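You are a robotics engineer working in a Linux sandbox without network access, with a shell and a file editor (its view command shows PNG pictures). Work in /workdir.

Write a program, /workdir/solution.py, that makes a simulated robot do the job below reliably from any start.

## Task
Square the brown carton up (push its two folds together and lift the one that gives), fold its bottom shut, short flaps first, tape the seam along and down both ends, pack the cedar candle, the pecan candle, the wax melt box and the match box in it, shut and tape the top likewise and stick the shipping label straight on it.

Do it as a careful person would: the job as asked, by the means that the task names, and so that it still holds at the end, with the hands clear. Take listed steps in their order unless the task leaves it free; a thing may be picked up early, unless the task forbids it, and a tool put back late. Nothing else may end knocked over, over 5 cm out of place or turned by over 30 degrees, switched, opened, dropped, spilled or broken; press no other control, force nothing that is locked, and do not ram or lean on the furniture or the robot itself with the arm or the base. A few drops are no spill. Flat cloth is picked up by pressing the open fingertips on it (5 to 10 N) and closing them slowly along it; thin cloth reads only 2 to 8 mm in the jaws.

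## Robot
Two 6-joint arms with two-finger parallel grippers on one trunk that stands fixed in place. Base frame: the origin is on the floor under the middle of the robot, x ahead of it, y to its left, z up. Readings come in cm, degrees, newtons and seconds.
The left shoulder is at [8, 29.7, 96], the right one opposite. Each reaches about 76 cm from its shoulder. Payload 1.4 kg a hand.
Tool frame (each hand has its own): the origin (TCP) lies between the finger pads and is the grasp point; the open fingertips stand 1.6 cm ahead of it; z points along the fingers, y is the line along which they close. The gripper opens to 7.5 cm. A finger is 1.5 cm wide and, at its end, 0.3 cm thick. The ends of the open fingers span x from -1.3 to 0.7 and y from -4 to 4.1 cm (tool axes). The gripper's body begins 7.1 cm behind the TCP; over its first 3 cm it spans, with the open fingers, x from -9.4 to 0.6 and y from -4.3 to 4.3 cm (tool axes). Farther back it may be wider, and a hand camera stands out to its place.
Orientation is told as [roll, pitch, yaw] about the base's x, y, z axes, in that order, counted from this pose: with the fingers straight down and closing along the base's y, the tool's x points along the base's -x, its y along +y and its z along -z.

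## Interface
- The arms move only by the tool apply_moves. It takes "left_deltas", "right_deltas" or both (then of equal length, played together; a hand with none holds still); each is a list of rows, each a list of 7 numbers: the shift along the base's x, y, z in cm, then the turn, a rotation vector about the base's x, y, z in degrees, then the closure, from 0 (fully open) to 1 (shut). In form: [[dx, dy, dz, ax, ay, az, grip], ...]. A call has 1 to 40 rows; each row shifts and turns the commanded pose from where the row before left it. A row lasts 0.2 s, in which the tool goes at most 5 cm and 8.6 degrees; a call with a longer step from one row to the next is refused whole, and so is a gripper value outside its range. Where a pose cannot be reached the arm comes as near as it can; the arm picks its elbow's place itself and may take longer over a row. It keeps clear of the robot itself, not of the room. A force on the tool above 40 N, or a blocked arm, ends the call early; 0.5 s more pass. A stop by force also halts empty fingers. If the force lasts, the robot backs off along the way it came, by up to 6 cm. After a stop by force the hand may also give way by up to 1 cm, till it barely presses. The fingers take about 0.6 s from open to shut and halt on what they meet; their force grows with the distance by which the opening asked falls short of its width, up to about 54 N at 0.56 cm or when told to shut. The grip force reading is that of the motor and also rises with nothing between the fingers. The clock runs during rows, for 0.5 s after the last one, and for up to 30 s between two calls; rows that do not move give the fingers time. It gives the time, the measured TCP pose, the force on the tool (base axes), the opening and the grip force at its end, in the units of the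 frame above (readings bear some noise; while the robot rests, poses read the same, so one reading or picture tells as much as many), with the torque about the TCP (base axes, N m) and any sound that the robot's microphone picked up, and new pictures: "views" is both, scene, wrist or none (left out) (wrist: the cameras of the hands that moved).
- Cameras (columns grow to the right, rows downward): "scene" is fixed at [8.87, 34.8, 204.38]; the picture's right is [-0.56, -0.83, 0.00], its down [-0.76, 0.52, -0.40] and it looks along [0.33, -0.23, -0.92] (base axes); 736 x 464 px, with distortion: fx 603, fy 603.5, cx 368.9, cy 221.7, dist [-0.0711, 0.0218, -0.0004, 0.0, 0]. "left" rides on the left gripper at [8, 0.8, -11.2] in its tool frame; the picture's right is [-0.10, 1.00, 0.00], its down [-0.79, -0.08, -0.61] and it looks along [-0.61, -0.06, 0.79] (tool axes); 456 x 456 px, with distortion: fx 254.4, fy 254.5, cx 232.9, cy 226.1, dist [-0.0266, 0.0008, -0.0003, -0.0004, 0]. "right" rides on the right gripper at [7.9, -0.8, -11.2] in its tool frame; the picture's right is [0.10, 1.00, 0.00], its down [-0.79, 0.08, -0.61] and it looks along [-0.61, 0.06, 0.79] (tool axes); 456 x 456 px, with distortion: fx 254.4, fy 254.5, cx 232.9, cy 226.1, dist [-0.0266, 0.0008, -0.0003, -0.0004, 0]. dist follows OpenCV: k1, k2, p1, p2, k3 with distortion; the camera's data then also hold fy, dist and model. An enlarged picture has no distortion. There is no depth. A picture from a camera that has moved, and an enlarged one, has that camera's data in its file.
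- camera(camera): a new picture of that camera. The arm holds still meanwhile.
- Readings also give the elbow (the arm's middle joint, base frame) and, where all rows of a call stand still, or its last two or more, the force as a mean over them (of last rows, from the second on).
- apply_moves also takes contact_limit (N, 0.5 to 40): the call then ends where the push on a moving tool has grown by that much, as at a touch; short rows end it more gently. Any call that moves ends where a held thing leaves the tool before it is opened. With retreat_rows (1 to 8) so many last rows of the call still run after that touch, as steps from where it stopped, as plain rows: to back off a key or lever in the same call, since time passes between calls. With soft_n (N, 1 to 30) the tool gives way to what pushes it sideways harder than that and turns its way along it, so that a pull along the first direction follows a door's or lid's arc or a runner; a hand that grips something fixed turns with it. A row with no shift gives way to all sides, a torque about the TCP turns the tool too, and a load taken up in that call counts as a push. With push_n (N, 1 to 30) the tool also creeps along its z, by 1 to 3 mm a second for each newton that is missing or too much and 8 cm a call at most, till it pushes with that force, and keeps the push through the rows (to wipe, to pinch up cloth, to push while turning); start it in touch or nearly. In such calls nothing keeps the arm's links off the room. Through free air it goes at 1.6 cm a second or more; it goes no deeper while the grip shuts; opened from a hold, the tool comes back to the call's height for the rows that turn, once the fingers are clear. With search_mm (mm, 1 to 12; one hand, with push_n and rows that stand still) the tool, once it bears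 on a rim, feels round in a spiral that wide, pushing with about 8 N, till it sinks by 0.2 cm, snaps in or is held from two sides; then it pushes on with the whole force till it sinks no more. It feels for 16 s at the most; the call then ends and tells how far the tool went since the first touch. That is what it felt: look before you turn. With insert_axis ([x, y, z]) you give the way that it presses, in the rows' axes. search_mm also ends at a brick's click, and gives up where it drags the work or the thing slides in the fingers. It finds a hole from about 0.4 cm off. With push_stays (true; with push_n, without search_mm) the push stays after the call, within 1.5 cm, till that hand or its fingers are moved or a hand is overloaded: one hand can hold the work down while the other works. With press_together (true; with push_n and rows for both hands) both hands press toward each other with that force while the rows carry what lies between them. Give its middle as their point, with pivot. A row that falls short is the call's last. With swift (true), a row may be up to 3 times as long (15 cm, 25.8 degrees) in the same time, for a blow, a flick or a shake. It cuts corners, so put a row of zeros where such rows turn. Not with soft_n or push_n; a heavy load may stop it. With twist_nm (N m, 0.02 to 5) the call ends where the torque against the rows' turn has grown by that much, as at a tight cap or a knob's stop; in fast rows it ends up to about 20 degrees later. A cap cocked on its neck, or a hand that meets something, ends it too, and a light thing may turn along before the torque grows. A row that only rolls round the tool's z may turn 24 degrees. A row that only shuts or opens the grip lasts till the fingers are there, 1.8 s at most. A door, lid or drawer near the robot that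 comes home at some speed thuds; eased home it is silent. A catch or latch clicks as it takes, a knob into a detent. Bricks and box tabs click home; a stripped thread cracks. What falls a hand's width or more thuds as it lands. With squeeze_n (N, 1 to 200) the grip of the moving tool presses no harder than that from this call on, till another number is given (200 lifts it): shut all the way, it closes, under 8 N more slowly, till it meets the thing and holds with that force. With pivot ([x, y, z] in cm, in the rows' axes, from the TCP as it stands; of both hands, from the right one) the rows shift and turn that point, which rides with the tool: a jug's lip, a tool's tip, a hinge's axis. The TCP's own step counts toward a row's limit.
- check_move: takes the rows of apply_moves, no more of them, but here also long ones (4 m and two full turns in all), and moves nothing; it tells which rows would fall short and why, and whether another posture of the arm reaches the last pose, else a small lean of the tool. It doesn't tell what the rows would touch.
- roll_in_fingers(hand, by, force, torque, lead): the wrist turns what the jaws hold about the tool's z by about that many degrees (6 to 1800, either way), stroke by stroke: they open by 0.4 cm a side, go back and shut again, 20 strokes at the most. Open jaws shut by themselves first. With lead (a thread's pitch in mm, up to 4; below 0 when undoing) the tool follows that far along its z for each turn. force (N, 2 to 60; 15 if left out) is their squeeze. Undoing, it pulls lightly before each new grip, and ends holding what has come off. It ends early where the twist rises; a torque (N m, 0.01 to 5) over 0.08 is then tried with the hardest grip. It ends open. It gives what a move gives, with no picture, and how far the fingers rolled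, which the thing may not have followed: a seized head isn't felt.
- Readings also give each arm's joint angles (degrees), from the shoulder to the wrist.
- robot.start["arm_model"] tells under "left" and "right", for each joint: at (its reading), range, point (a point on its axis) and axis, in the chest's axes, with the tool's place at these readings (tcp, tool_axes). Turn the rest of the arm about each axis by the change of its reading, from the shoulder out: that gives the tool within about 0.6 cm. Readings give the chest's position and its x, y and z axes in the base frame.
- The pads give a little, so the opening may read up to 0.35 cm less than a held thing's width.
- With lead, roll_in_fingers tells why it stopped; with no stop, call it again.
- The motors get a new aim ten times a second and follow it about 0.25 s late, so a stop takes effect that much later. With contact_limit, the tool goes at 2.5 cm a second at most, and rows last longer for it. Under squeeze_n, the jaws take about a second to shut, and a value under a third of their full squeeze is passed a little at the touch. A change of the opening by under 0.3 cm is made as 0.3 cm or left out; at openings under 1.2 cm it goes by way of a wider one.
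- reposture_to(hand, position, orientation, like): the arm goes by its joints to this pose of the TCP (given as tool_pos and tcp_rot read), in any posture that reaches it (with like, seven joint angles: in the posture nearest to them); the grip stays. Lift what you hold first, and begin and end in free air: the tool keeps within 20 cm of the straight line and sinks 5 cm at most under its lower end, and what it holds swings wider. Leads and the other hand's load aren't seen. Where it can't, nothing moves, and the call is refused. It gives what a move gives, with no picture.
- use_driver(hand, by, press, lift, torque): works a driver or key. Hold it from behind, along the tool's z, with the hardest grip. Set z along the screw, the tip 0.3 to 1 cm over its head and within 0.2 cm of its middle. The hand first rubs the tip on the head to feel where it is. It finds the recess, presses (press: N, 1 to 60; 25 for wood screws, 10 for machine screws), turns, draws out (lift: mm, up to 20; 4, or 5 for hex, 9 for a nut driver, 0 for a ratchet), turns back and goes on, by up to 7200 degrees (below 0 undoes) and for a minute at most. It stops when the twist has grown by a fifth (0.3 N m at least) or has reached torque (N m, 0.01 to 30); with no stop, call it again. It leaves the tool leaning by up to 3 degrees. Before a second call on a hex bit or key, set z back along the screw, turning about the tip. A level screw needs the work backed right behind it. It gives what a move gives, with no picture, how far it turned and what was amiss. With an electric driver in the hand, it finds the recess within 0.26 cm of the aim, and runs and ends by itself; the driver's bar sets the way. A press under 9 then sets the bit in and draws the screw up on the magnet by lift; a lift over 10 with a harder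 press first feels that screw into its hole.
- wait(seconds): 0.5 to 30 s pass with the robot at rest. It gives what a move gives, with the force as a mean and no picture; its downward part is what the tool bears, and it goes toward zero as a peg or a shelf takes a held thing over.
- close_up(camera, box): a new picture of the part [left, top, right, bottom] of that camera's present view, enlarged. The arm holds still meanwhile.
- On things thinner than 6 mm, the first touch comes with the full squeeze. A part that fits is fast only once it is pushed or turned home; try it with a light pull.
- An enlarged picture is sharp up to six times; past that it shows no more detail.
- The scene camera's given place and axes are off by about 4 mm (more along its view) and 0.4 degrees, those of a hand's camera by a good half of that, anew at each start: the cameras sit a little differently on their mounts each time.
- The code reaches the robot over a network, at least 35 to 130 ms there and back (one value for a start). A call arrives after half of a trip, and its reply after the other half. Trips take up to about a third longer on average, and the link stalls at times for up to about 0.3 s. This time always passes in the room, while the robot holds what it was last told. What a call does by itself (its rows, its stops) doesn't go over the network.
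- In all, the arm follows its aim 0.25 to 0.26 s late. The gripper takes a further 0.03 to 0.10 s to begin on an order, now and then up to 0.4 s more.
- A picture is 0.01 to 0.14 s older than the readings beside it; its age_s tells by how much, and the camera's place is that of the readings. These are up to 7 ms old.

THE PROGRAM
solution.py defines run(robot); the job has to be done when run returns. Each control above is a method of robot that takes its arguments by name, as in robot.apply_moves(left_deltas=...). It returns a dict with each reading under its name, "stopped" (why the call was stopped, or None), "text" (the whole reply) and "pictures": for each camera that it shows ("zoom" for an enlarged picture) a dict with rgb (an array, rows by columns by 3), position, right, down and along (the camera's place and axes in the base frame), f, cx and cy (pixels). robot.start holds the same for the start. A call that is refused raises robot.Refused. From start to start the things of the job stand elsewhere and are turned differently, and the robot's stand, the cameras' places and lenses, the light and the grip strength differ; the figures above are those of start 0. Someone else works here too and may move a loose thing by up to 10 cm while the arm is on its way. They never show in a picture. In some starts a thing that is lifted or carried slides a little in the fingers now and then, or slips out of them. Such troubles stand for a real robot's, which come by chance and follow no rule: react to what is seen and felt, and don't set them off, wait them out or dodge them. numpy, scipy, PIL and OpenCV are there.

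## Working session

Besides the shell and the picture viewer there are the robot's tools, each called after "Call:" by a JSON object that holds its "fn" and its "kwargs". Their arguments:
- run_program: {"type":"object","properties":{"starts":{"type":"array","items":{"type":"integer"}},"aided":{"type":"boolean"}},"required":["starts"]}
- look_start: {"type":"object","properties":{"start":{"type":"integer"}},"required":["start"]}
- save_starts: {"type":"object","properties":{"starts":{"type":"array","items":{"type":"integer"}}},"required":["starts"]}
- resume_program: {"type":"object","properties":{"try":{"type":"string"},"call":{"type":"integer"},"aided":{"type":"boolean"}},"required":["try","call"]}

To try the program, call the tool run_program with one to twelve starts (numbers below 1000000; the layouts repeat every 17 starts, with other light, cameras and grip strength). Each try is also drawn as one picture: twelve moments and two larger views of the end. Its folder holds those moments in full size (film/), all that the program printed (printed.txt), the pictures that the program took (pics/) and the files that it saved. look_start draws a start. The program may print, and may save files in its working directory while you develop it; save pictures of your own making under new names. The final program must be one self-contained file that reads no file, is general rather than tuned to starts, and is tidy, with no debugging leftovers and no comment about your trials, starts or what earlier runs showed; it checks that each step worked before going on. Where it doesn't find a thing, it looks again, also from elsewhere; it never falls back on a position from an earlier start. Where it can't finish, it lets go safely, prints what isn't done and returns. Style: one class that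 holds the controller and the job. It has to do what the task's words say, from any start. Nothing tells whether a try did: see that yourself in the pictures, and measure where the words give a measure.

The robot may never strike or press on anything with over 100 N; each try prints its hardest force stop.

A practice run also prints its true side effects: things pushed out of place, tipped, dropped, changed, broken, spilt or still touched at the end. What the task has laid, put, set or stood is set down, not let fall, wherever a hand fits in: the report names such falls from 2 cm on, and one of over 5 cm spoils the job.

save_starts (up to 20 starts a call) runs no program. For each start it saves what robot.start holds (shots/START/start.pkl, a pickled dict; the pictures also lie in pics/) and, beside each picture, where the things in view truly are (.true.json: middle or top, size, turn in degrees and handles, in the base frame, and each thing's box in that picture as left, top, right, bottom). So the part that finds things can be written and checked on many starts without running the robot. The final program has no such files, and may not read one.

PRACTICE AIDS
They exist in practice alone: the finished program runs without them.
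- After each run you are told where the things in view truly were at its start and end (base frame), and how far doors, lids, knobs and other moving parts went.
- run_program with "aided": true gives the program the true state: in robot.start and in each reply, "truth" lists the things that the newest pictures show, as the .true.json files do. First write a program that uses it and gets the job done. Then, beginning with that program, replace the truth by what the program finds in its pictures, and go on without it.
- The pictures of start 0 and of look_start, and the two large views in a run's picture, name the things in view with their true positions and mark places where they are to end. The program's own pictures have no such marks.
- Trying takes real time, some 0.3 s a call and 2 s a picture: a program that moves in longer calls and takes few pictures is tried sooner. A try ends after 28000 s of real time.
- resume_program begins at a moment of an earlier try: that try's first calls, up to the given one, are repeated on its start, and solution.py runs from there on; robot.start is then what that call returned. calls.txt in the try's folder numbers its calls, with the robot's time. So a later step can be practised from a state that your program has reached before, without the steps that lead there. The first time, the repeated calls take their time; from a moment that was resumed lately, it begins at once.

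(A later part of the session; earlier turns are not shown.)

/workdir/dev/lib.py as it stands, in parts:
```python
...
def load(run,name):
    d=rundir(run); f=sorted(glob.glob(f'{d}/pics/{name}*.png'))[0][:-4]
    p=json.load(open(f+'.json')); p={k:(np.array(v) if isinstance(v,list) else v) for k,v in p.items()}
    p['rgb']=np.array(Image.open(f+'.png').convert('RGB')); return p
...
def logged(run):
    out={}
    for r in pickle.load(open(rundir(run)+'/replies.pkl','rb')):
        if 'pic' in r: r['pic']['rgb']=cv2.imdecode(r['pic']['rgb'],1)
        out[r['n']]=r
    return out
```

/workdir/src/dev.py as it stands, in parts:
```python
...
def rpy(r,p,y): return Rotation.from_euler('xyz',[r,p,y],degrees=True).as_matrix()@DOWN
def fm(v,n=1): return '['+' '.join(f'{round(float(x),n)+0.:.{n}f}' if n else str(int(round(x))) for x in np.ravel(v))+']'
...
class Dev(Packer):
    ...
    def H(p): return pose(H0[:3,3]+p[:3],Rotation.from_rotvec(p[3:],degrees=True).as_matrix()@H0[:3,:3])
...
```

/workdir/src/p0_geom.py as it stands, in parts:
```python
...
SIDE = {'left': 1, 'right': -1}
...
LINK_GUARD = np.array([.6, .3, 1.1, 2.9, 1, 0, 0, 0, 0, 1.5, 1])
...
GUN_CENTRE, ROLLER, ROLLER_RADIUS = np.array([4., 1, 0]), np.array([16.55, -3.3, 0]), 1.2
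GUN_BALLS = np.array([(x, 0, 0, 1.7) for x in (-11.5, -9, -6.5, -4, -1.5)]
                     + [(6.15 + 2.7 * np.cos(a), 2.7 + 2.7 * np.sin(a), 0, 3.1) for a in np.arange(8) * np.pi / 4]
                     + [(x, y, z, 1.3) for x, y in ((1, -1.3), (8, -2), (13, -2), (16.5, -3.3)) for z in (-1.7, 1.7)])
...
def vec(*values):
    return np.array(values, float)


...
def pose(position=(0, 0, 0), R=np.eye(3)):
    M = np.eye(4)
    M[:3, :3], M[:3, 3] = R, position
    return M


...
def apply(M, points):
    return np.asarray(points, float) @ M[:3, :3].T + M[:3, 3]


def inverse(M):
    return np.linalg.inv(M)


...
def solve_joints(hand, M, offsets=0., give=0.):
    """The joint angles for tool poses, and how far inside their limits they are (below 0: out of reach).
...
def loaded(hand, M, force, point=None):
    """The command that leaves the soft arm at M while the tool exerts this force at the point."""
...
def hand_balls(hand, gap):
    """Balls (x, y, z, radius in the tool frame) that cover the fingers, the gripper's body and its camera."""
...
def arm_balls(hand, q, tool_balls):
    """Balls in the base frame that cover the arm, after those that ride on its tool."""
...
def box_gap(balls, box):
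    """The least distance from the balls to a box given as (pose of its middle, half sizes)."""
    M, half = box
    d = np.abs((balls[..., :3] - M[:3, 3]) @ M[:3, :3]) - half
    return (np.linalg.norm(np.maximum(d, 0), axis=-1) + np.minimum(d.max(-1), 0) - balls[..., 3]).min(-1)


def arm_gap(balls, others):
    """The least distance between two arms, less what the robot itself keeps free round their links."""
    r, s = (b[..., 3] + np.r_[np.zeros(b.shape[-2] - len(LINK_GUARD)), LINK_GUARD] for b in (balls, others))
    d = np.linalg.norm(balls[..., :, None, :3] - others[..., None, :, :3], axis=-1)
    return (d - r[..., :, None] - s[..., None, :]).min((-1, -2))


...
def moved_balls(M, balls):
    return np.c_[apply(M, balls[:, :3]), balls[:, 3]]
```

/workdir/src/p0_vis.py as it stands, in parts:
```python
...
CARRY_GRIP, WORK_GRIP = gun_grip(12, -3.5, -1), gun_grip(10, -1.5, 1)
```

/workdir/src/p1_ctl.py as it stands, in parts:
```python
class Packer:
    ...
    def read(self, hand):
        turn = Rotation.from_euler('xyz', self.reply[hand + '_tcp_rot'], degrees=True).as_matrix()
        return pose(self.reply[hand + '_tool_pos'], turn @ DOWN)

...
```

```bash
cd /workdir && cat > dev/t.py <<'EOF'
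exec(open('/workdir/dev/lib.py').read())
import re
P=pickle.load(open('runs/062_start5/probe.pkl','rb')); rows=[]
print([t[:150] for _,_,t in P if 'every' not in t][:2])
def at(S,d,k): return {h:pose(S[h][:3,3]+k*d[h][:3],Rotation.from_rotvec(k*d[h][3:],degrees=True).as_matrix()@S[h][:3,:3]) for h in SIDE}
def feats(M):
    B=arm_balls('right',solve_joints('right',M['right'])[0],hand_balls('right',0)); H=M['left']@inverse(WORK_GRIP); box=(H@pose((2.4,1.7,0)),vec(15.4,6.3,2.9))
    q=solve_joints('left',M['left'])[0]; tb=hand_balls('left',2.2); A=arm_balls('left',q,tb); A2=arm_balls('left',q,np.vstack([tb,moved_balls(inverse(WORK_GRIP),GUN_BALLS)]))
    g=np.array([box_gap(b[None],box) for b in B]); G=g-np.r_[np.zeros(len(B)-11),LINK_GUARD]
    return arm_gap(A,B),arm_gap(A2,B),g.min(),g.argmin(),*apply(inverse(H),B[g.argmin(),:3])
hit=[];free=[]
for S,d,t in P:
    m=re.search(r'row (\d+)[^;]*other arm',t)
    if m: hit.append(feats(at(S,d,int(m.group(1))-.5)))
    elif 'every' in t: free.append(min((feats(at(S,d,k)) for k in range(10,31,4)),key=lambda f:f[2]))
print(len(hit),len(free))
for h in sorted(hit,key=lambda f:(f[3],f[2]))[::2]: print(fm(h))
print('free'); 
for h in sorted(free,key=lambda f:f[2])[:8]: print(fm(h))
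EOF
python3 dev/t.py
```

```text
['right hand would fall short: row 21, 23, 25, 27, 29 (row 21: joint 4 at its end (1 is at the shoulder); short by 0.4 cm and 1.0 degrees; no clear post', 'left hand would fall short: row 11, 12, 23, 26, 27, 28, 29, 30 (row 11: the arm would meet the other arm; short by 0.3 cm and 1.0 degrees; no clear po']
20 84
[0.3 -1.8 -3.4 45.0 1.9 -0.4 0.2]
[2.7 -2.3 -1.3 51.0 0.9 11.6 -4.0]
[3.5 -1.6 -0.4 51.0 0.7 12.6 -3.3]
[4.0 -1.7 0.2 51.0 1.4 13.2 -2.3]
[4.2 -0.8 0.5 51.0 -0.2 13.5 -2.3]
[5.0 1.9 1.2 51.0 -3.7 14.2 -3.5]
[-2.0 -7.0 -5.9 52.0 1.3 4.4 1.6]
[2.7 1.9 -0.8 53.0 -6.0 11.1 -3.0]
[2.2 -1.2 -3.1 54.0 -3.8 8.6 -3.5]
[3.0 1.3 -1.1 54.0 -14.7 4.3 -5.1]
free
[-2.6 -9.1 -7.3 51.0 5.4 3.2 -0.6]
[0.5 -6.4 -6.7 54.0 4.5 1.3 0.1]
[-2.2 -6.0 -6.4 58.0 6.0 3.5 -0.4]
[-2.5 -7.0 -6.3 51.0 1.2 6.5 -1.6]
[-0.7 -5.8 -4.9 58.0 5.6 7.0 -1.5]
[5.6 0.1 -4.8 54.0 14.9 7.1 0.8]
[1.4 -5.5 -4.7 58.0 8.0 5.9 -2.1]
[5.4 -1.4 -4.6 40.0 16.2 3.0 -1.3]
```

```bash
cd /workdir && cat > dev/t.py <<'EOF'
exec(open('/workdir/dev/lib.py').read())
for run,n in (('060',283),('060',285),('061',282),('061',283),('061',285)):
    r=logged(run)[n]; M={h:pose(r[h+'_tool_pos'],rpy(*r[h+'_tcp_rot'])) for h in SIDE}
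    C={'right':loaded('right',M['right'],-18*Z),'left':loaded('left',M['left'],5*Z,apply(M['left']@inverse(WORK_GRIP),GUN_CENTRE))}
    for P in (M,C):
        B={h:arm_balls(h,solve_joints(h,P[h])[0],hand_balls(h,r[h+'_finger_gap'])) for h in SIDE}
        g=[np.r_[np.zeros(len(B[h])-11),LINK_GUARD]+B[h][:,3] for h in SIDE]
        d=np.linalg.norm(B['left'][:,None,:3]-B['right'][None,:,:3],axis=-1)-g[0][:,None]-g[1]
        print(run,n,fm(d.min()),np.unravel_index(d.argmin(),d.shape),fm(P['right'][:3,3]),fm(P['left'][:3,3]),end=' | ')
    print()
EOF
python3 dev/t.py | sed 's/np.int64//g'
```

```text
060 283 [-0.1] ((25), (51)) [48.0 -12.1 94.4] [30.7 -19.4 106.9] | 060 283 [0.1] ((18), (51)) [46.2 -15.4 86.1] [30.9 -19.8 111.9] | 
060 285 [-0.2] ((25), (51)) [48.0 -12.1 94.4] [30.6 -19.5 106.8] | 060 285 [0.0] ((18), (51)) [46.2 -15.4 86.1] [30.9 -19.9 111.9] | 
061 282 [4.3] ((24), (51)) [50.8 -9.1 94.3] [33.6 -15.2 108.8] | 061 282 [3.2] ((4), (51)) [48.6 -12.4 85.0] [33.8 -15.6 114.3] | 
061 283 [3.6] ((25), (51)) [50.8 -9.1 94.3] [34.3 -16.1 107.4] | 061 283 [2.6] ((16), (51)) [48.6 -12.4 85.0] [34.6 -16.5 112.9] | 
061 285 [3.5] ((24), (51)) [50.8 -9.1 94.3] [34.4 -16.2 107.9] | 061 285 [2.5] ((16), (51)) [48.6 -12.4 85.0] [34.6 -16.6 113.4] | 
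```

```bash
cd /workdir && cat > dev/t.py <<'EOF'
exec(open('/workdir/dev/lib.py').read())
import re
P=pickle.load(open('runs/062_start5/probe.pkl','rb')); rows=[]
r=logged('061')[282]; M0={h:pose(r[h+'_tool_pos'],rpy(*r[h+'_tcp_rot'])) for h in SIDE}
C={'right':loaded('right',M0['right'],-18*Z),'left':loaded('left',M0['left'],5*Z,apply(M0['left']@inverse(WORK_GRIP),GUN_CENTRE))}
def at(S,d,k): return {h:pose(S[h][:3,3]+k*d[h][:3]+C[h][:3,3]-M0[h][:3,3],Rotation.from_rotvec(k*d[h][3:],degrees=True).as_matrix()@S[h][:3,:3]@M0[h][:3,:3].T@C[h][:3,:3]) for h in SIDE}
def feats(M):
    B=arm_balls('right',solve_joints('right',M['right'])[0],hand_balls('right',0)); H=M['left']@inverse(WORK_GRIP); box=(H@pose((2.4,1.7,0)),vec(15.4,6.3,2.9))
    q=solve_joints('left',M['left'])[0]; tb=hand_balls('left',2.2); A=arm_balls('left',q,tb); A2=arm_balls('left',q,np.vstack([tb,moved_balls(inverse(WORK_GRIP),GUN_BALLS)]))
    G=moved_balls(H,GUN_BALLS); d=np.linalg.norm(G[:,None,:3]-B[:,:3],axis=-1)-G[:,None,3]-B[:,3]
    return arm_gap(A,B),arm_gap(A2,B),d.min(),*np.unravel_index(d.argmin(),d.shape)
hit=[];free=[]
for S,d,t in P:
    m=re.search(r'row (\d+): the arm would meet the other',t)
    if m and 'joint' not in t: hit.append(feats(at(S,d,int(m.group(1))-.5)))
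    elif 'every' in t: free.append(min((feats(at(S,d,k)) for k in range(10,31,4)),key=lambda f:f[1]))
print(len(hit),len(free))
for h in sorted(hit,key=lambda f:(f[4],f[2])): print(fm(h))
print('free'); 
for h in sorted(free,key=lambda f:f[1])[:6]: print(fm(h))
for run,n in (('060',283),('061',283)):
    r=logged(run)[n]; M={h:pose(r[h+'_tool_pos'],rpy(*r[h+'_tcp_rot'])) for h in SIDE}
    print(fm(feats({'right':loaded('right',M['right'],-18*Z),'left':loaded('left',M['left'],5*Z,apply(M['left']@inverse(WORK_GRIP),GUN_CENTRE))})))
EOF
python3 dev/t.py
```

```text
19 84
[2.4 1.1 1.1 19.0 32.0]
[4.2 -6.8 -3.9 6.0 51.0]
[4.0 -6.3 -3.4 7.0 51.0]
[3.4 -6.2 -3.3 7.0 51.0]
[3.6 -6.1 -3.2 7.0 51.0]
[3.7 -6.1 -3.2 7.0 51.0]
[4.0 -5.7 -2.8 7.0 51.0]
[4.2 -5.4 -2.5 7.0 51.0]
[3.9 -5.4 -2.5 7.0 51.0]
[3.0 -4.8 -1.9 7.0 51.0]
[3.0 -4.8 -1.9 7.0 51.0]
[4.3 -5.7 -3.6 7.0 53.0]
[2.6 -2.6 -2.2 8.0 53.0]
[3.7 -2.9 -1.9 8.0 53.0]
[2.9 -2.6 -0.6 8.0 53.0]
[3.8 -5.2 -5.2 7.0 54.0]
[2.3 -2.4 -2.4 8.0 54.0]
[0.7 -4.2 -4.2 8.0 55.0]
[1.1 -2.3 -2.3 8.0 55.0]
free
[1.4 -8.7 -5.8 6.0 51.0]
[1.4 -8.6 -5.7 6.0 51.0]
[2.8 -7.8 -5.1 12.0 52.0]
[2.0 -7.5 -4.6 7.0 51.0]
[2.3 -7.4 -4.5 6.0 51.0]
[4.7 -6.1 -6.1 6.0 53.0]
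[0.1 0.1 2.4 1.0 52.0]
[2.6 -1.6 1.3 8.0 51.0]
```

```bash
cd /workdir && wc -l src/*.py dev/*.py | tail -60 && cat src/p0_geom.py
```

```text
   152 src/p3_open.py
    54 src/p4_turn.py
    75 src/p5_fold.py
   132 src/p6_gun.py
    45 dev/cal.py
    18 dev/cal2.py
    33 dev/cal3.py
    38 dev/cal4.py
    26 dev/cal5.py
    28 dev/cal6.py
   278 dev/core.py
   123 dev/dev_old.py
    44 dev/dry.py
    17 dev/e1.py
    16 dev/e10.py
     8 dev/e11.py
     8 dev/e12.py
     9 dev/e13.py
    12 dev/e14.py
     8 dev/e15.py
    11 dev/e16.py
    28 dev/e17.py
    10 dev/e18.py
    10 dev/e19.py
    12 dev/e2.py
    26 dev/e20.py
    16 dev/e21.py
    21 dev/e22.py
    19 dev/e23.py
    17 dev/e24.py
    29 dev/e3.py
    28 dev/e4.py
    31 dev/e5.py
    18 dev/e6.py
    27 dev/e7.py
     9 dev/e8.py
    25 dev/e9.py
     2 dev/f1.py
     3 dev/f2.py
     5 dev/f3.py
     7 dev/f4.py
    14 dev/f5.py
    14 dev/f6.py
    33 dev/fik.py
    10 dev/g.py
    51 dev/lib.py
    17 dev/mkset.py
    21 dev/mont.py
    14 dev/near.py
    21 dev/replay.py
    25 dev/s2.py
    19 dev/s3.py
    16 dev/s4.py
    25 dev/s5.py
    29 dev/srch.py
    23 dev/t.py
    17 dev/tf.py
    38 dev/tools.py
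     7 dev/w1.py
  3173 total
"""Makes up a flat carton, packs it, tapes it and labels it with a two-armed robot.

Lengths are in cm, angles in degrees, forces in N. Poses are 4 x 4 matrices in the base frame.
"""
import itertools

import cv2
import numpy as np
from scipy.optimize import least_squares
from scipy.spatial.transform import Rotation

X, Y, Z = np.eye(3)
DOWN = np.diag([-1., 1., -1.])
SIDE = {'left': 1, 'right': -1}
OTHER = {'left': 'right', 'right': 'left'}
TABLE, TRAY = 76., 76.4
FREE_AIR = 3.

# The arms. Joints: swing, shoulder, elbow, wrist pitch, wrist yaw, roll.
SHOULDER_OUT, UPPER_ARM, FOREARM, WRIST_LINK = 2., 26.4, 25.22, 7.4
WRIST = np.array([-4.4, 0, -16.63])
FINGERTIP = np.array([0, 0, 1.6])
TIP_BALLS = 16
PALM = np.array([.65, 0, -2.2])
JOINT_LOW = np.array([-140, -88, 3, -74.2, -88, -118])
JOINT_HIGH = np.array([140, 118, 161.2, 101.8, 88, 118])
LINK_GUARD = np.array([.6, .3, 1.1, 2.9, 1, 0, 0, 0, 0, 1.5, 1])
JOINT_STIFFNESS = np.array([80., 80, 80, 10, 10, 10])
# How large the errors usually are. An arm's: six joint offsets, its camera's shift and turn, its base's shift and tilt.
ARM_ERRORS = np.array([1, 1, 1, 2.5, 2, 2, .2, .2, .25, .25, .25, .25, .8, .8, .5, .6, .6])
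SCENE_ERRORS = np.array([.4, .4, .5, .35, .35, .35])
JOINT_PLAY = .2
GOOD_FIT = .42
CAMERA, SIGHT = np.array([8, 0, -11.2]), np.array([-.22, 0, .975])

# The carton. Its frame has x toward the left wall, y toward the back wall and z toward the top.
LENGTH, WIDTH, CARD, FLAP = 21., 14.5, .35, 7.35
LONG_HINGE, SHORT_HINGE = 5.1, 4.7
LONG_WALLS = ('front', 'back')
WALLS = {'front': LENGTH, 'back': LENGTH, 'left': WIDTH, 'right': WIDTH}
HINGE = {wall: LONG_HINGE if wall in LONG_WALLS else SHORT_HINGE for wall in WALLS}
REACH = LONG_HINGE + FLAP
FLAT, OVERBEND = 2., 135.
ENTRY_GAP, ENTRY_LEAN = .7, {'left': -25, 'right': -15}
PINCH = 8.
CREASE_DEPTH = 3.2

# The tape gun. Its frame has its origin at the head end of the handle, x toward the head and z along the roll's axis.
GUN_HEIGHT, GUN_WEIGHT = 2.9, 5.
HUB, HUB_RADIUS, HANDLE = np.array([5.9, 2.8, 2.5]), 3.67, np.array([-6.5, 0, 0])
GUN_CENTRE, ROLLER, ROLLER_RADIUS = np.array([4., 1, 0]), np.array([16.55, -3.3, 0]), 1.2
GUN_BALLS = np.array([(x, 0, 0, 1.7) for x in (-11.5, -9, -6.5, -4, -1.5)]
                     + [(6.15 + 2.7 * np.cos(a), 2.7 + 2.7 * np.sin(a), 0, 3.1) for a in np.arange(8) * np.pi / 4]
                     + [(x, y, z, 1.3) for x, y in ((1, -1.3), (8, -2), (13, -2), (16.5, -3.3)) for z in (-1.7, 1.7)])

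# The roller's way round the seam: along it, above it, the gun's lean, and the push along the seam and down.
ONTO_THE_TOP = [(3, 5, -40, 0, 0), (3, 3, -40, 0, 0), (3, 1.2, -40, 0, 0), (3, 1.2, -40, 0, 7)]
UP_THE_WALL = [(-15, -5.5, 0, 0, 0), (-13.5, -5.5, 3, 0, 0), (-12.05, -5.5, 6, 0, 0), (-12.05, -5.5, 6, 7, 0),
               (-12.05, -1.5, 6, 6, 0), (-12.05, 0, 5, 3, 0), (-10.85, 1.2, -2, 0, 3), (-9, 1.2, -12, 0, 7),
               (-6, 1.2, -25, 1, 7), (3, 1.2, -40, 1, 7)]
DOWN_THE_WALL = [(9, 1.2, -50, 0, 6), (10.85, 1.2, -52, 0, 3), (12.05, 0, -52, -3, 0), (12.05, -1.5, -52, -6, 0),
                 (12.05, -5.5, -52, -6, 1)]
CUT = [(12.05, -5.5, -40, -3, 2), (13.5, -5.5, -25, 0, 3), (16, -5.5, -10, 0, 3), (18, -1, -10, 0, 0)]

# The label lies on its feeder. Its frame has x toward its far end.
LABEL_LENGTH, LABEL_WIDTH, LABEL_HEIGHT = 11.4, 7.6, 83.5

# Colours as the direction and its spread in the plane of log(red / green) and log(blue / green).
HUES = {'green': (-138, 25), 'orange': (-54, 14), 'red': (-10, 17), 'purple': (55, 35), 'teal': (178, 20)}


def vec(*values):
    return np.array(values, float)


def unit(v):
    return v / np.linalg.norm(v, axis=-1, keepdims=True)


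def sin(degrees):
    return np.sin(np.radians(degrees))


def cos(degrees):
    return np.cos(np.radians(degrees))


def heading(v):
    return np.degrees(np.arctan2(v[1], v[0]))


def wrap(degrees, period=360):
    return (degrees + period / 2) % period - period / 2


def rot(axis, degrees):
    return Rotation.from_rotvec(unit(np.asarray(axis, float)) * degrees, degrees=True).as_matrix()


def rotvec(R):
    return Rotation.from_matrix(R).as_rotvec(degrees=True)


def axes(z, x):
    """The rotation whose z is the given one and whose x is as near to the given one as can be."""
    z = unit(np.asarray(z, float))
    x = unit(x - z * np.dot(x, z))
    return np.column_stack([x, np.cross(z, x), z])


def pose(position=(0, 0, 0), R=np.eye(3)):
    M = np.eye(4)
    M[:3, :3], M[:3, 3] = R, position
    return M


def tip_pose(point, R, aside=0.):
    """The tool pose that has the end of the fingers, or a place so far aside of it along y, at this point."""
    return pose(point - R @ (FINGERTIP + aside * Y), R)


def leaning(yaw=0., outward=0., leftward=0.):
    """The tool's axes with the fingers swung from straight down, all then turned by the yaw."""
    return rot(Z, yaw) @ rot(X, leftward) @ rot(Y, -outward) @ DOWN


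def nudge(p, point):
    """A shift by the first three values and a turn about the point by the last three."""
    return pose(point + p[:3], Rotation.from_rotvec(p[3:], degrees=True).as_matrix()) @ pose(-point)


def apply(M, points):
    return np.asarray(points, float) @ M[:3, :3].T + M[:3, 3]


def inverse(M):
    return np.linalg.inv(M)


def shifted(M, step):
    return pose(step) @ M


def backed(M, distance):
    return M @ pose((0, 0, -distance))


def turned(M, point, axis, degrees):
    R = rot(axis, degrees)
    return pose(point - R @ point, R) @ M


def blend(A, B, s):
    turn = Rotation.from_rotvec(s * rotvec(B[:3, :3] @ A[:3, :3].T), degrees=True).as_matrix()
    return pose(A[:3, 3] + s * (B[:3, 3] - A[:3, 3]), turn @ A[:3, :3])


def steps_between(A, B, step, turn):
    far = max(np.linalg.norm(B[:3, 3] - A[:3, 3]) / step, np.linalg.norm(rotvec(B[:3, :3] @ A[:3, :3].T)) / turn)
    return max(1, int(np.ceil(far - 1e-6)))


def densified(poses, step=3., turn=10.):
    out = [poses[0]]
    for A, B in zip(poses, poses[1:]):
        n = steps_between(A, B, step, turn)
        out += [blend(A, B, k / n) for k in range(1, n + 1)]
    return np.array(out)


def in_step(paths, step, turn):
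    """Cuts the hands' paths into equally many short steps, so that they reach their waypoints together."""
    rows = {hand: [path[0]] for hand, path in paths.items()}
    for i in range(max(map(len, paths.values())) - 1):
        legs = {hand: (path[min(i, len(path) - 1)], path[min(i + 1, len(path) - 1)]) for hand, path in paths.items()}
        n = max(steps_between(A, B, step, turn) for A, B in legs.values())
        for hand, (A, B) in legs.items():
            rows[hand] += [blend(A, B, k / n) for k in range(1, n + 1)]
    return rows


def arm_base(hand):
    return vec(6, 30 * SIDE[hand], 96)


def solve_joints(hand, M, offsets=0., give=0.):
    """The joint angles for tool poses, and how far inside their limits they are (below 0: out of reach).

    Give: the degrees that the wrist's joints have to keep in hand in order to press.
    """
    R = M[..., :3, :3]
    wrist = M[..., :3, 3] + R @ WRIST - arm_base(hand)
    swing = np.arctan2(wrist[..., 1], wrist[..., 0])
    out = np.stack([np.cos(swing), np.sin(swing), 0 * swing], -1)
    z = R[..., 2]
    pitch = np.arctan2((z * out).sum(-1), -z[..., 2])
    r = (wrist * out).sum(-1) - SHOULDER_OUT - WRIST_LINK * np.sin(pitch)
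    up = wrist[..., 2] + WRIST_LINK * np.cos(pitch)
    span = np.hypot(r, up)
    elbow = np.arccos(np.clip((span ** 2 - UPPER_ARM ** 2 - FOREARM ** 2) / (2 * UPPER_ARM * FOREARM), -1, 1))
    shoulder = np.arctan2(r, up) - np.arctan2(FOREARM * np.sin(elbow), UPPER_ARM + FOREARM * np.cos(elbow))
    k = out * np.cos(pitch)[..., None] + Z * np.sin(pitch)[..., None]
    yaw = np.arcsin(np.clip((z * np.cross(Z, out)).sum(-1), -1, 1))
    roll = np.arctan2((R[..., 1] * k).sum(-1), -(R[..., 0] * k).sum(-1))
    q = wrap(np.degrees(np.stack([swing, shoulder, elbow, np.pi - pitch - shoulder - elbow, yaw, roll], -1)))
    margin = (np.minimum(q - offsets - JOINT_LOW, JOINT_HIGH - q + offsets) - give * (np.arange(6) > 2)).min(-1)
    return q, np.minimum(margin, 15 * (UPPER_ARM + FOREARM - 0.5 - span))


def arm_frames(hand, q):
    """The tool poses for joint angles, with a point on each joint's axis and that axis."""
    swing, shoulder, elbow, bend, yaw, roll = np.radians(np.moveaxis(q, -1, 0))[..., None]
    out = X * np.cos(swing) + Y * np.sin(swing)
    side = np.cross(Z, out)
    link = lambda a: out * np.sin(a) + Z * np.cos(a)
    total = shoulder + elbow + bend
    p0 = arm_base(hand) + 0 * out
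    p1 = p0 + SHOULDER_OUT * out
    p2 = p1 + UPPER_ARM * link(shoulder)
    p3 = p2 + FOREARM * link(shoulder + elbow)
    p4 = p3 + WRIST_LINK * link(total)
    k = link(total - np.pi / 2)
    z = link(total) * np.cos(yaw) + side * np.sin(yaw)
    x = -k * np.cos(roll) - np.cross(z, k) * np.sin(roll)
    M = np.zeros(q.shape[:-1] + (4, 4))
    M[..., :3, :3] = np.stack([x, np.cross(z, x), z], -1)
    M[..., :3, 3] = p4 - M[..., :3, :3] @ WRIST
    M[..., 3, 3] = 1
    return M, np.stack([p0, p1, p2, p3, p4, p4], -2), np.stack([Z + 0 * z, side, side, side, k, z], -2)


def loaded(hand, M, force, point=None):
    """The command that leaves the soft arm at M while the tool exerts this force at the point."""
    q = solve_joints(hand, M)[0]
    _, points, joint_axes = arm_frames(hand, q)
    point = apply(M, FINGERTIP) if point is None else point
    torque = np.cross(joint_axes, point - points) @ force / 100
    return arm_frames(hand, np.clip(q + np.degrees(torque / JOINT_STIFFNESS), JOINT_LOW + 1, JOINT_HIGH - 1))[0]


def base_error(hand, errors):
    return nudge(np.r_[errors[12:], 0], arm_base(hand))


def true_pose(hand, read, errors):
    """Where the tool truly is when the arm, which has these errors, reads that pose."""
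    return base_error(hand, errors) @ arm_frames(hand, solve_joints(hand, read)[0] + errors[:6])[0]


def read_pose(hand, true, errors):
    return arm_frames(hand, solve_joints(hand, inverse(base_error(hand, errors)) @ true)[0] - errors[:6])[0]


def camera_error(hand, read, errors):
    """The motion that takes the hand's camera from where it is read to where it truly is."""
    return true_pose(hand, read, errors) @ nudge(errors[6:12], CAMERA) @ inverse(read)


def hand_balls(hand, gap):
    """Balls (x, y, z, radius in the tool frame) that cover the fingers, the gripper's body and its camera."""
    balls = []
    for z, out, radius, xs in ((1.35, .15, .25, (-.35, .35)), (0, .3, .35, (.25, -.6, -1.3)),
                               (-2, .55, .6, (0, -1.5, -3)), (-4.3, 1.1, 1, (-.4, -2.5, -4.5)),
                               (-5.8, 1.9, 1, (-.4, -3, -6, -8.5))):
        balls += [(x, s * (gap / 2 + out), z, radius) for s in (-1, 1) for x in xs]
    balls += [(x, y, -7.5, 1.3) for x in (-.6, -4.4, -8.2) for y in (-3.1, 0, 3.1)]
    balls += [(-8.3, 0, -9.5, 1.5), (-4.4, 0, -10.5, 3), (-4.4, 0, -13.5, 3.1), (-4.4, 0, -16.6, 3.3)]
    balls += [(x, SIDE[hand] * .5, -11.5, .7) for x in (1, 2.5, 4, 5.5)] + [(8.7, SIDE[hand] * .8, -11.8, 1.8)]
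    return np.array(balls)


def arm_balls(hand, q, tool_balls):
    """Balls in the base frame that cover the arm, after those that ride on its tool."""
    M, points, joint_axes = arm_frames(hand, q)
    shoulder, elbow, pitch, wrist = np.moveaxis(points[..., 1:5, :], -2, 0)
    k, along = joint_axes[..., 4, :], unit(pitch - elbow)
    knee = elbow + 5.8 * np.cross(along, joint_axes[..., 2, :]) + 1.4 * along
    links = [(wrist + 5.3 * k, 3.7), ((wrist + 4 * k + pitch) / 2, 3.7), (pitch, 4.4), (elbow, 5), (knee, 4.6)]
    links += [(knee + (pitch - knee) * t, 3.9) for t in (.2, .4, .6, .8)]
    links += [(elbow + (shoulder - elbow) * t, 3.9) for t in (.2, .4)]
    riding = np.einsum('...ij,kj->...ki', M[..., :3, :3], tool_balls[:, :3]) + M[..., None, :3, 3]
    centres = np.concatenate([riding, np.stack([p for p, _ in links], -2)], -2)
    radii = np.r_[tool_balls[:, 3], [r for _, r in links]]
    return np.concatenate([centres, np.broadcast_to(radii[:, None], centres.shape[:-1] + (1,))], -1)


def box_gap(balls, box):
    """The least distance from the balls to a box given as (pose of its middle, half sizes)."""
    M, half = box
    d = np.abs((balls[..., :3] - M[:3, 3]) @ M[:3, :3]) - half
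    return (np.linalg.norm(np.maximum(d, 0), axis=-1) + np.minimum(d.max(-1), 0) - balls[..., 3]).min(-1)


def arm_gap(balls, others):
    """The least distance between two arms, less what the robot itself keeps free round their links."""
    r, s = (b[..., 3] + np.r_[np.zeros(b.shape[-2] - len(LINK_GUARD)), LINK_GUARD] for b in (balls, others))
    d = np.linalg.norm(balls[..., :, None, :3] - others[..., None, :, :3], axis=-1)
    return (d - r[..., :, None] - s[..., None, :]).min((-1, -2))


def box_corners(M, half):
    return apply(M, np.array(list(itertools.product((-1, 1), repeat=3))) * half)


def spun(degrees, axis=2):
    """A turn about the frame's x, y or z as a pose."""
    M, (i, j) = np.eye(4), ((1, 2), (2, 0), (0, 1))[axis]
    M[[i, i, j, j], [i, j, i, j]] = cos(degrees), -sin(degrees), sin(degrees), cos(degrees)
    return M


def wall_frame(wall, angle=90.):
    """The pose of the middle of a wall's inner face in the carton's frame, y inward."""
    if wall in LONG_WALLS:
        side = 1 if wall == 'back' else -1
        return pose(side * WIDTH / 2 * vec(-cos(angle), sin(angle), 0)) @ spun(90 + 90 * side)
    return pose(SIDE[wall] * LENGTH / 2 * X) @ spun(90 + 90 * SIDE[wall] - angle)


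def flap_frame(wall, end, fold=0., angle=90.):
    """A flap's pose at the middle of its hinge: x along it, y toward its inner side, z out to its edge."""
    return wall_frame(wall, angle) @ pose((0, -CARD / 2, end * HINGE[wall]), np.diag([end, 1., end])) @ spun(-fold, 0)


def carton_plates(K, folds=None, angle=90.):
    """The walls and flaps as boxes. Folds holds the flaps' angles by (wall, end); end is 1 on top, -1 below."""
    plates = {}
    for wall, width in WALLS.items():
        plates['carton ' + wall] = (K @ wall_frame(wall, angle) @ pose((0, -CARD / 2, 0)), vec(width / 2, CARD / 2, HINGE[wall]))
        for end in (1, -1):
            flap = flap_frame(wall, end, (folds or {}).get((wall, end), 0.), angle) @ pose((0, 0, FLAP / 2))
            plates[f'carton {wall} {end}'] = (K @ flap, vec(width / 2 - .3, CARD / 2, FLAP / 2))
    return plates


def plate_corners(plates):
    return np.concatenate([box_corners(*plate) for plate in plates.values()])


def plate_points(plates):
    grid = np.array([(x, 0, z) for x in np.linspace(-1, 1, 7) for z in (-1, 0, 1)])
    return np.concatenate([apply(M, grid * half) for M, half in plates.values()])


def standing(K, folds=None, angle=90.):
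    """The carton's pose raised or lowered so that it rests on the table."""
    return shifted(K, (TABLE - plate_corners(carton_plates(K, folds, angle))[:, 2].min()) * Z)


def lying(flat, angle):
    """The carton's pose while it lies on its front wall, whose frame has x toward the top flaps."""
    return flat @ pose((0, -WIDTH / 2 * cos(angle), CARD + WIDTH / 2 * sin(angle)), np.column_stack([Y, Z, X]))


def lying_frame(K, angle):
    """The frame of the front wall on which the carton lies."""
    return K @ inverse(lying(np.eye(4), angle))


def carry_path(start, end, corners, lift=1., count=12):
    """Carton poses from start to end with its lowest corner just clear of the table."""
    path = []
    for s in np.linspace(0, 1, count):
        K = blend(start, end, s)
        path.append(shifted(K, (TABLE + lift * min(1, 6 * s, 6 - 6 * s) - apply(K, corners)[:, 2].min()) * Z))


def project(picture, points):
    """The pixels at which a picture shows these points."""
    d = np.asarray(points, float) - picture['position']
    depth = np.maximum(d @ picture['along'], 1e-3)
    x, y = d @ picture['right'] / depth, d @ picture['down'] / depth
    if picture.get('dist') is not None:
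        k1, k2, p1, p2, k3 = picture['dist']
        r = np.minimum(x * x + y * y, 2.5)
        g = 1 + r * (k1 + r * (k2 + r * k3))
        x, y = x * g + 2 * p1 * x * y + p2 * (r + 2 * x * x), y * g + p1 * (r + 2 * y * y) + 2 * p2 * x * y
    return np.stack([picture['f'] * x + picture['cx'], picture.get('fy', picture['f']) * y + picture['cy']], -1)


def in_view(picture, points, border=2):
    pixels = project(picture, points)
    return ((pixels > border).all(-1) & (pixels < np.array(picture['rgb'].shape[1::-1]) - 1 - border).all(-1)
            & (unit(points - picture['position']) @ picture['along'] > .55))


def moved_picture(picture, M):
    """The picture as if its camera stood moved by M."""
    turn = {name: M[:3, :3] @ picture[name] for name in ('right', 'down', 'along')}
    return {**picture, **turn, 'position': apply(M, picture['position'])}


def rays(picture, pixels):
    pixels = np.asarray(pixels, float)
    K = np.array([[picture['f'], 0, picture['cx']], [0, picture.get('fy', picture['f']), picture['cy']], [0, 0, 1]])
    dist = None if picture.get('dist') is None else np.array(picture['dist'], float)
    n = cv2.undistortPoints(pixels.reshape(-1, 1, 2), K, dist).reshape(pixels.shape)
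    return n[..., :1] * np.array(picture['right']) + n[..., 1:] * np.array(picture['down']) + picture['along']


def on_plane(picture, pixels, height):
    d = rays(picture, pixels)
    return picture['position'] + d * ((height - picture['position'][2]) / d[..., 2:])


def seen_at(picture, image, points):
    """The values of an image of the picture's size at a grid of points in space; zero outside of it."""
    pixels = project(picture, points).astype(np.float32)
    return cv2.remap(image, pixels[..., 0], pixels[..., 1], cv2.INTER_LINEAR)


def grid(frame, xs, ys, z=0.):
    return apply(frame, np.stack(np.broadcast_arrays(xs[:, None], ys[None, :], z), -1))


def tint(picture, blur=1.):
    """For each pixel: the logs of red and of blue over green, and the log of green."""
    logs = np.log(cv2.GaussianBlur(picture['rgb'].astype(np.float32), (0, 0), blur) + 6)
    return np.dstack([logs[..., 0] - logs[..., 1], logs[..., 2] - logs[..., 1], logs[..., 1]])


def card_likeness(picture, inside):
    """From 1 where a pixel has the colour that the points on the carton have, to -1; 0 on the robot's black parts."""
    tints = tint(picture)
    samples = seen_at(picture, tints, inside).reshape(-1, 3)
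    samples = samples[(samples[:, 0] > .05) & (samples[:, 1] < -.15)]
    if not len(samples):
        return np.zeros(tints.shape[:2], np.float32)
    card = np.median(samples[samples[:, 0] <= np.quantile(samples[:, 0], .7)], axis=0)
    apart = np.hypot((tints[..., 0] - card[0]) / .115, (tints[..., 1] - card[1]) / .22)
    black = (tints[..., 2] < card[2] - .45) & (np.hypot(tints[..., 0], tints[..., 1]) < .22)
    return np.where(black, 0, np.clip(2.5 * (1 - apart), -1, 1)).astype(np.float32)


def palm_pose(K, end, wall, style, angle):
    """The pose of a hand whose fingers lie with their flat side on a flap's edge.

    Style: the place along the flap, the fingers' heading off the inward one, their dip at first and at last, the roll.
    """
    along, across, first, last, roll = np.moveaxis(np.asarray(style, float), -1, 0)
    dip = first + (last - first) * np.clip((angle - 40) / 45, 0, 1)
    R = Rotation.from_euler('ZXZ', np.stack([across, -90 - dip, 90 + roll], -1), degrees=True).as_matrix()
    edge = apply(flap_frame(wall, end, angle), np.stack(np.broadcast_arrays(along, -CARD / 2, FLAP), -1))
    M = np.zeros(R.shape[:-2] + (4, 4))
    M[..., :3, :3], M[..., :3, 3], M[..., 3, 3] = R, apply(inverse(flap_frame(wall, end)), edge) - R @ PALM, 1
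    return K @ flap_frame(wall, end) @ M


def seam_frame(K, end):
    """The pose of the middle of the seam at this end: x along it, z out of the carton."""
    return K @ pose((0, 0, end * (LONG_HINGE + CARD / 2)), np.diag([1., end, end]))


def gun_grip(tilt, along, facing):
    """The tool's pose in the gun's frame: tilted toward the head, its camera on that side (facing 1) or behind (-1)."""
    return pose((along, 0, 0), axes(vec(sin(tilt), 0, -cos(tilt)), facing * X))


def gun_on(seam, along, height, lean):
    """The gun's pose with its roller at this place over the seam, the handle leaning back by so many degrees."""
    R = np.column_stack([vec(sin(lean), 0, -cos(lean)), vec(-cos(lean), 0, -sin(lean)), Y])
    return seam @ pose(vec(along, 0, height) - R @ ROLLER, R)


def moved_balls(M, balls):
    return np.c_[apply(M, balls[:, :3]), balls[:, 3]]
```

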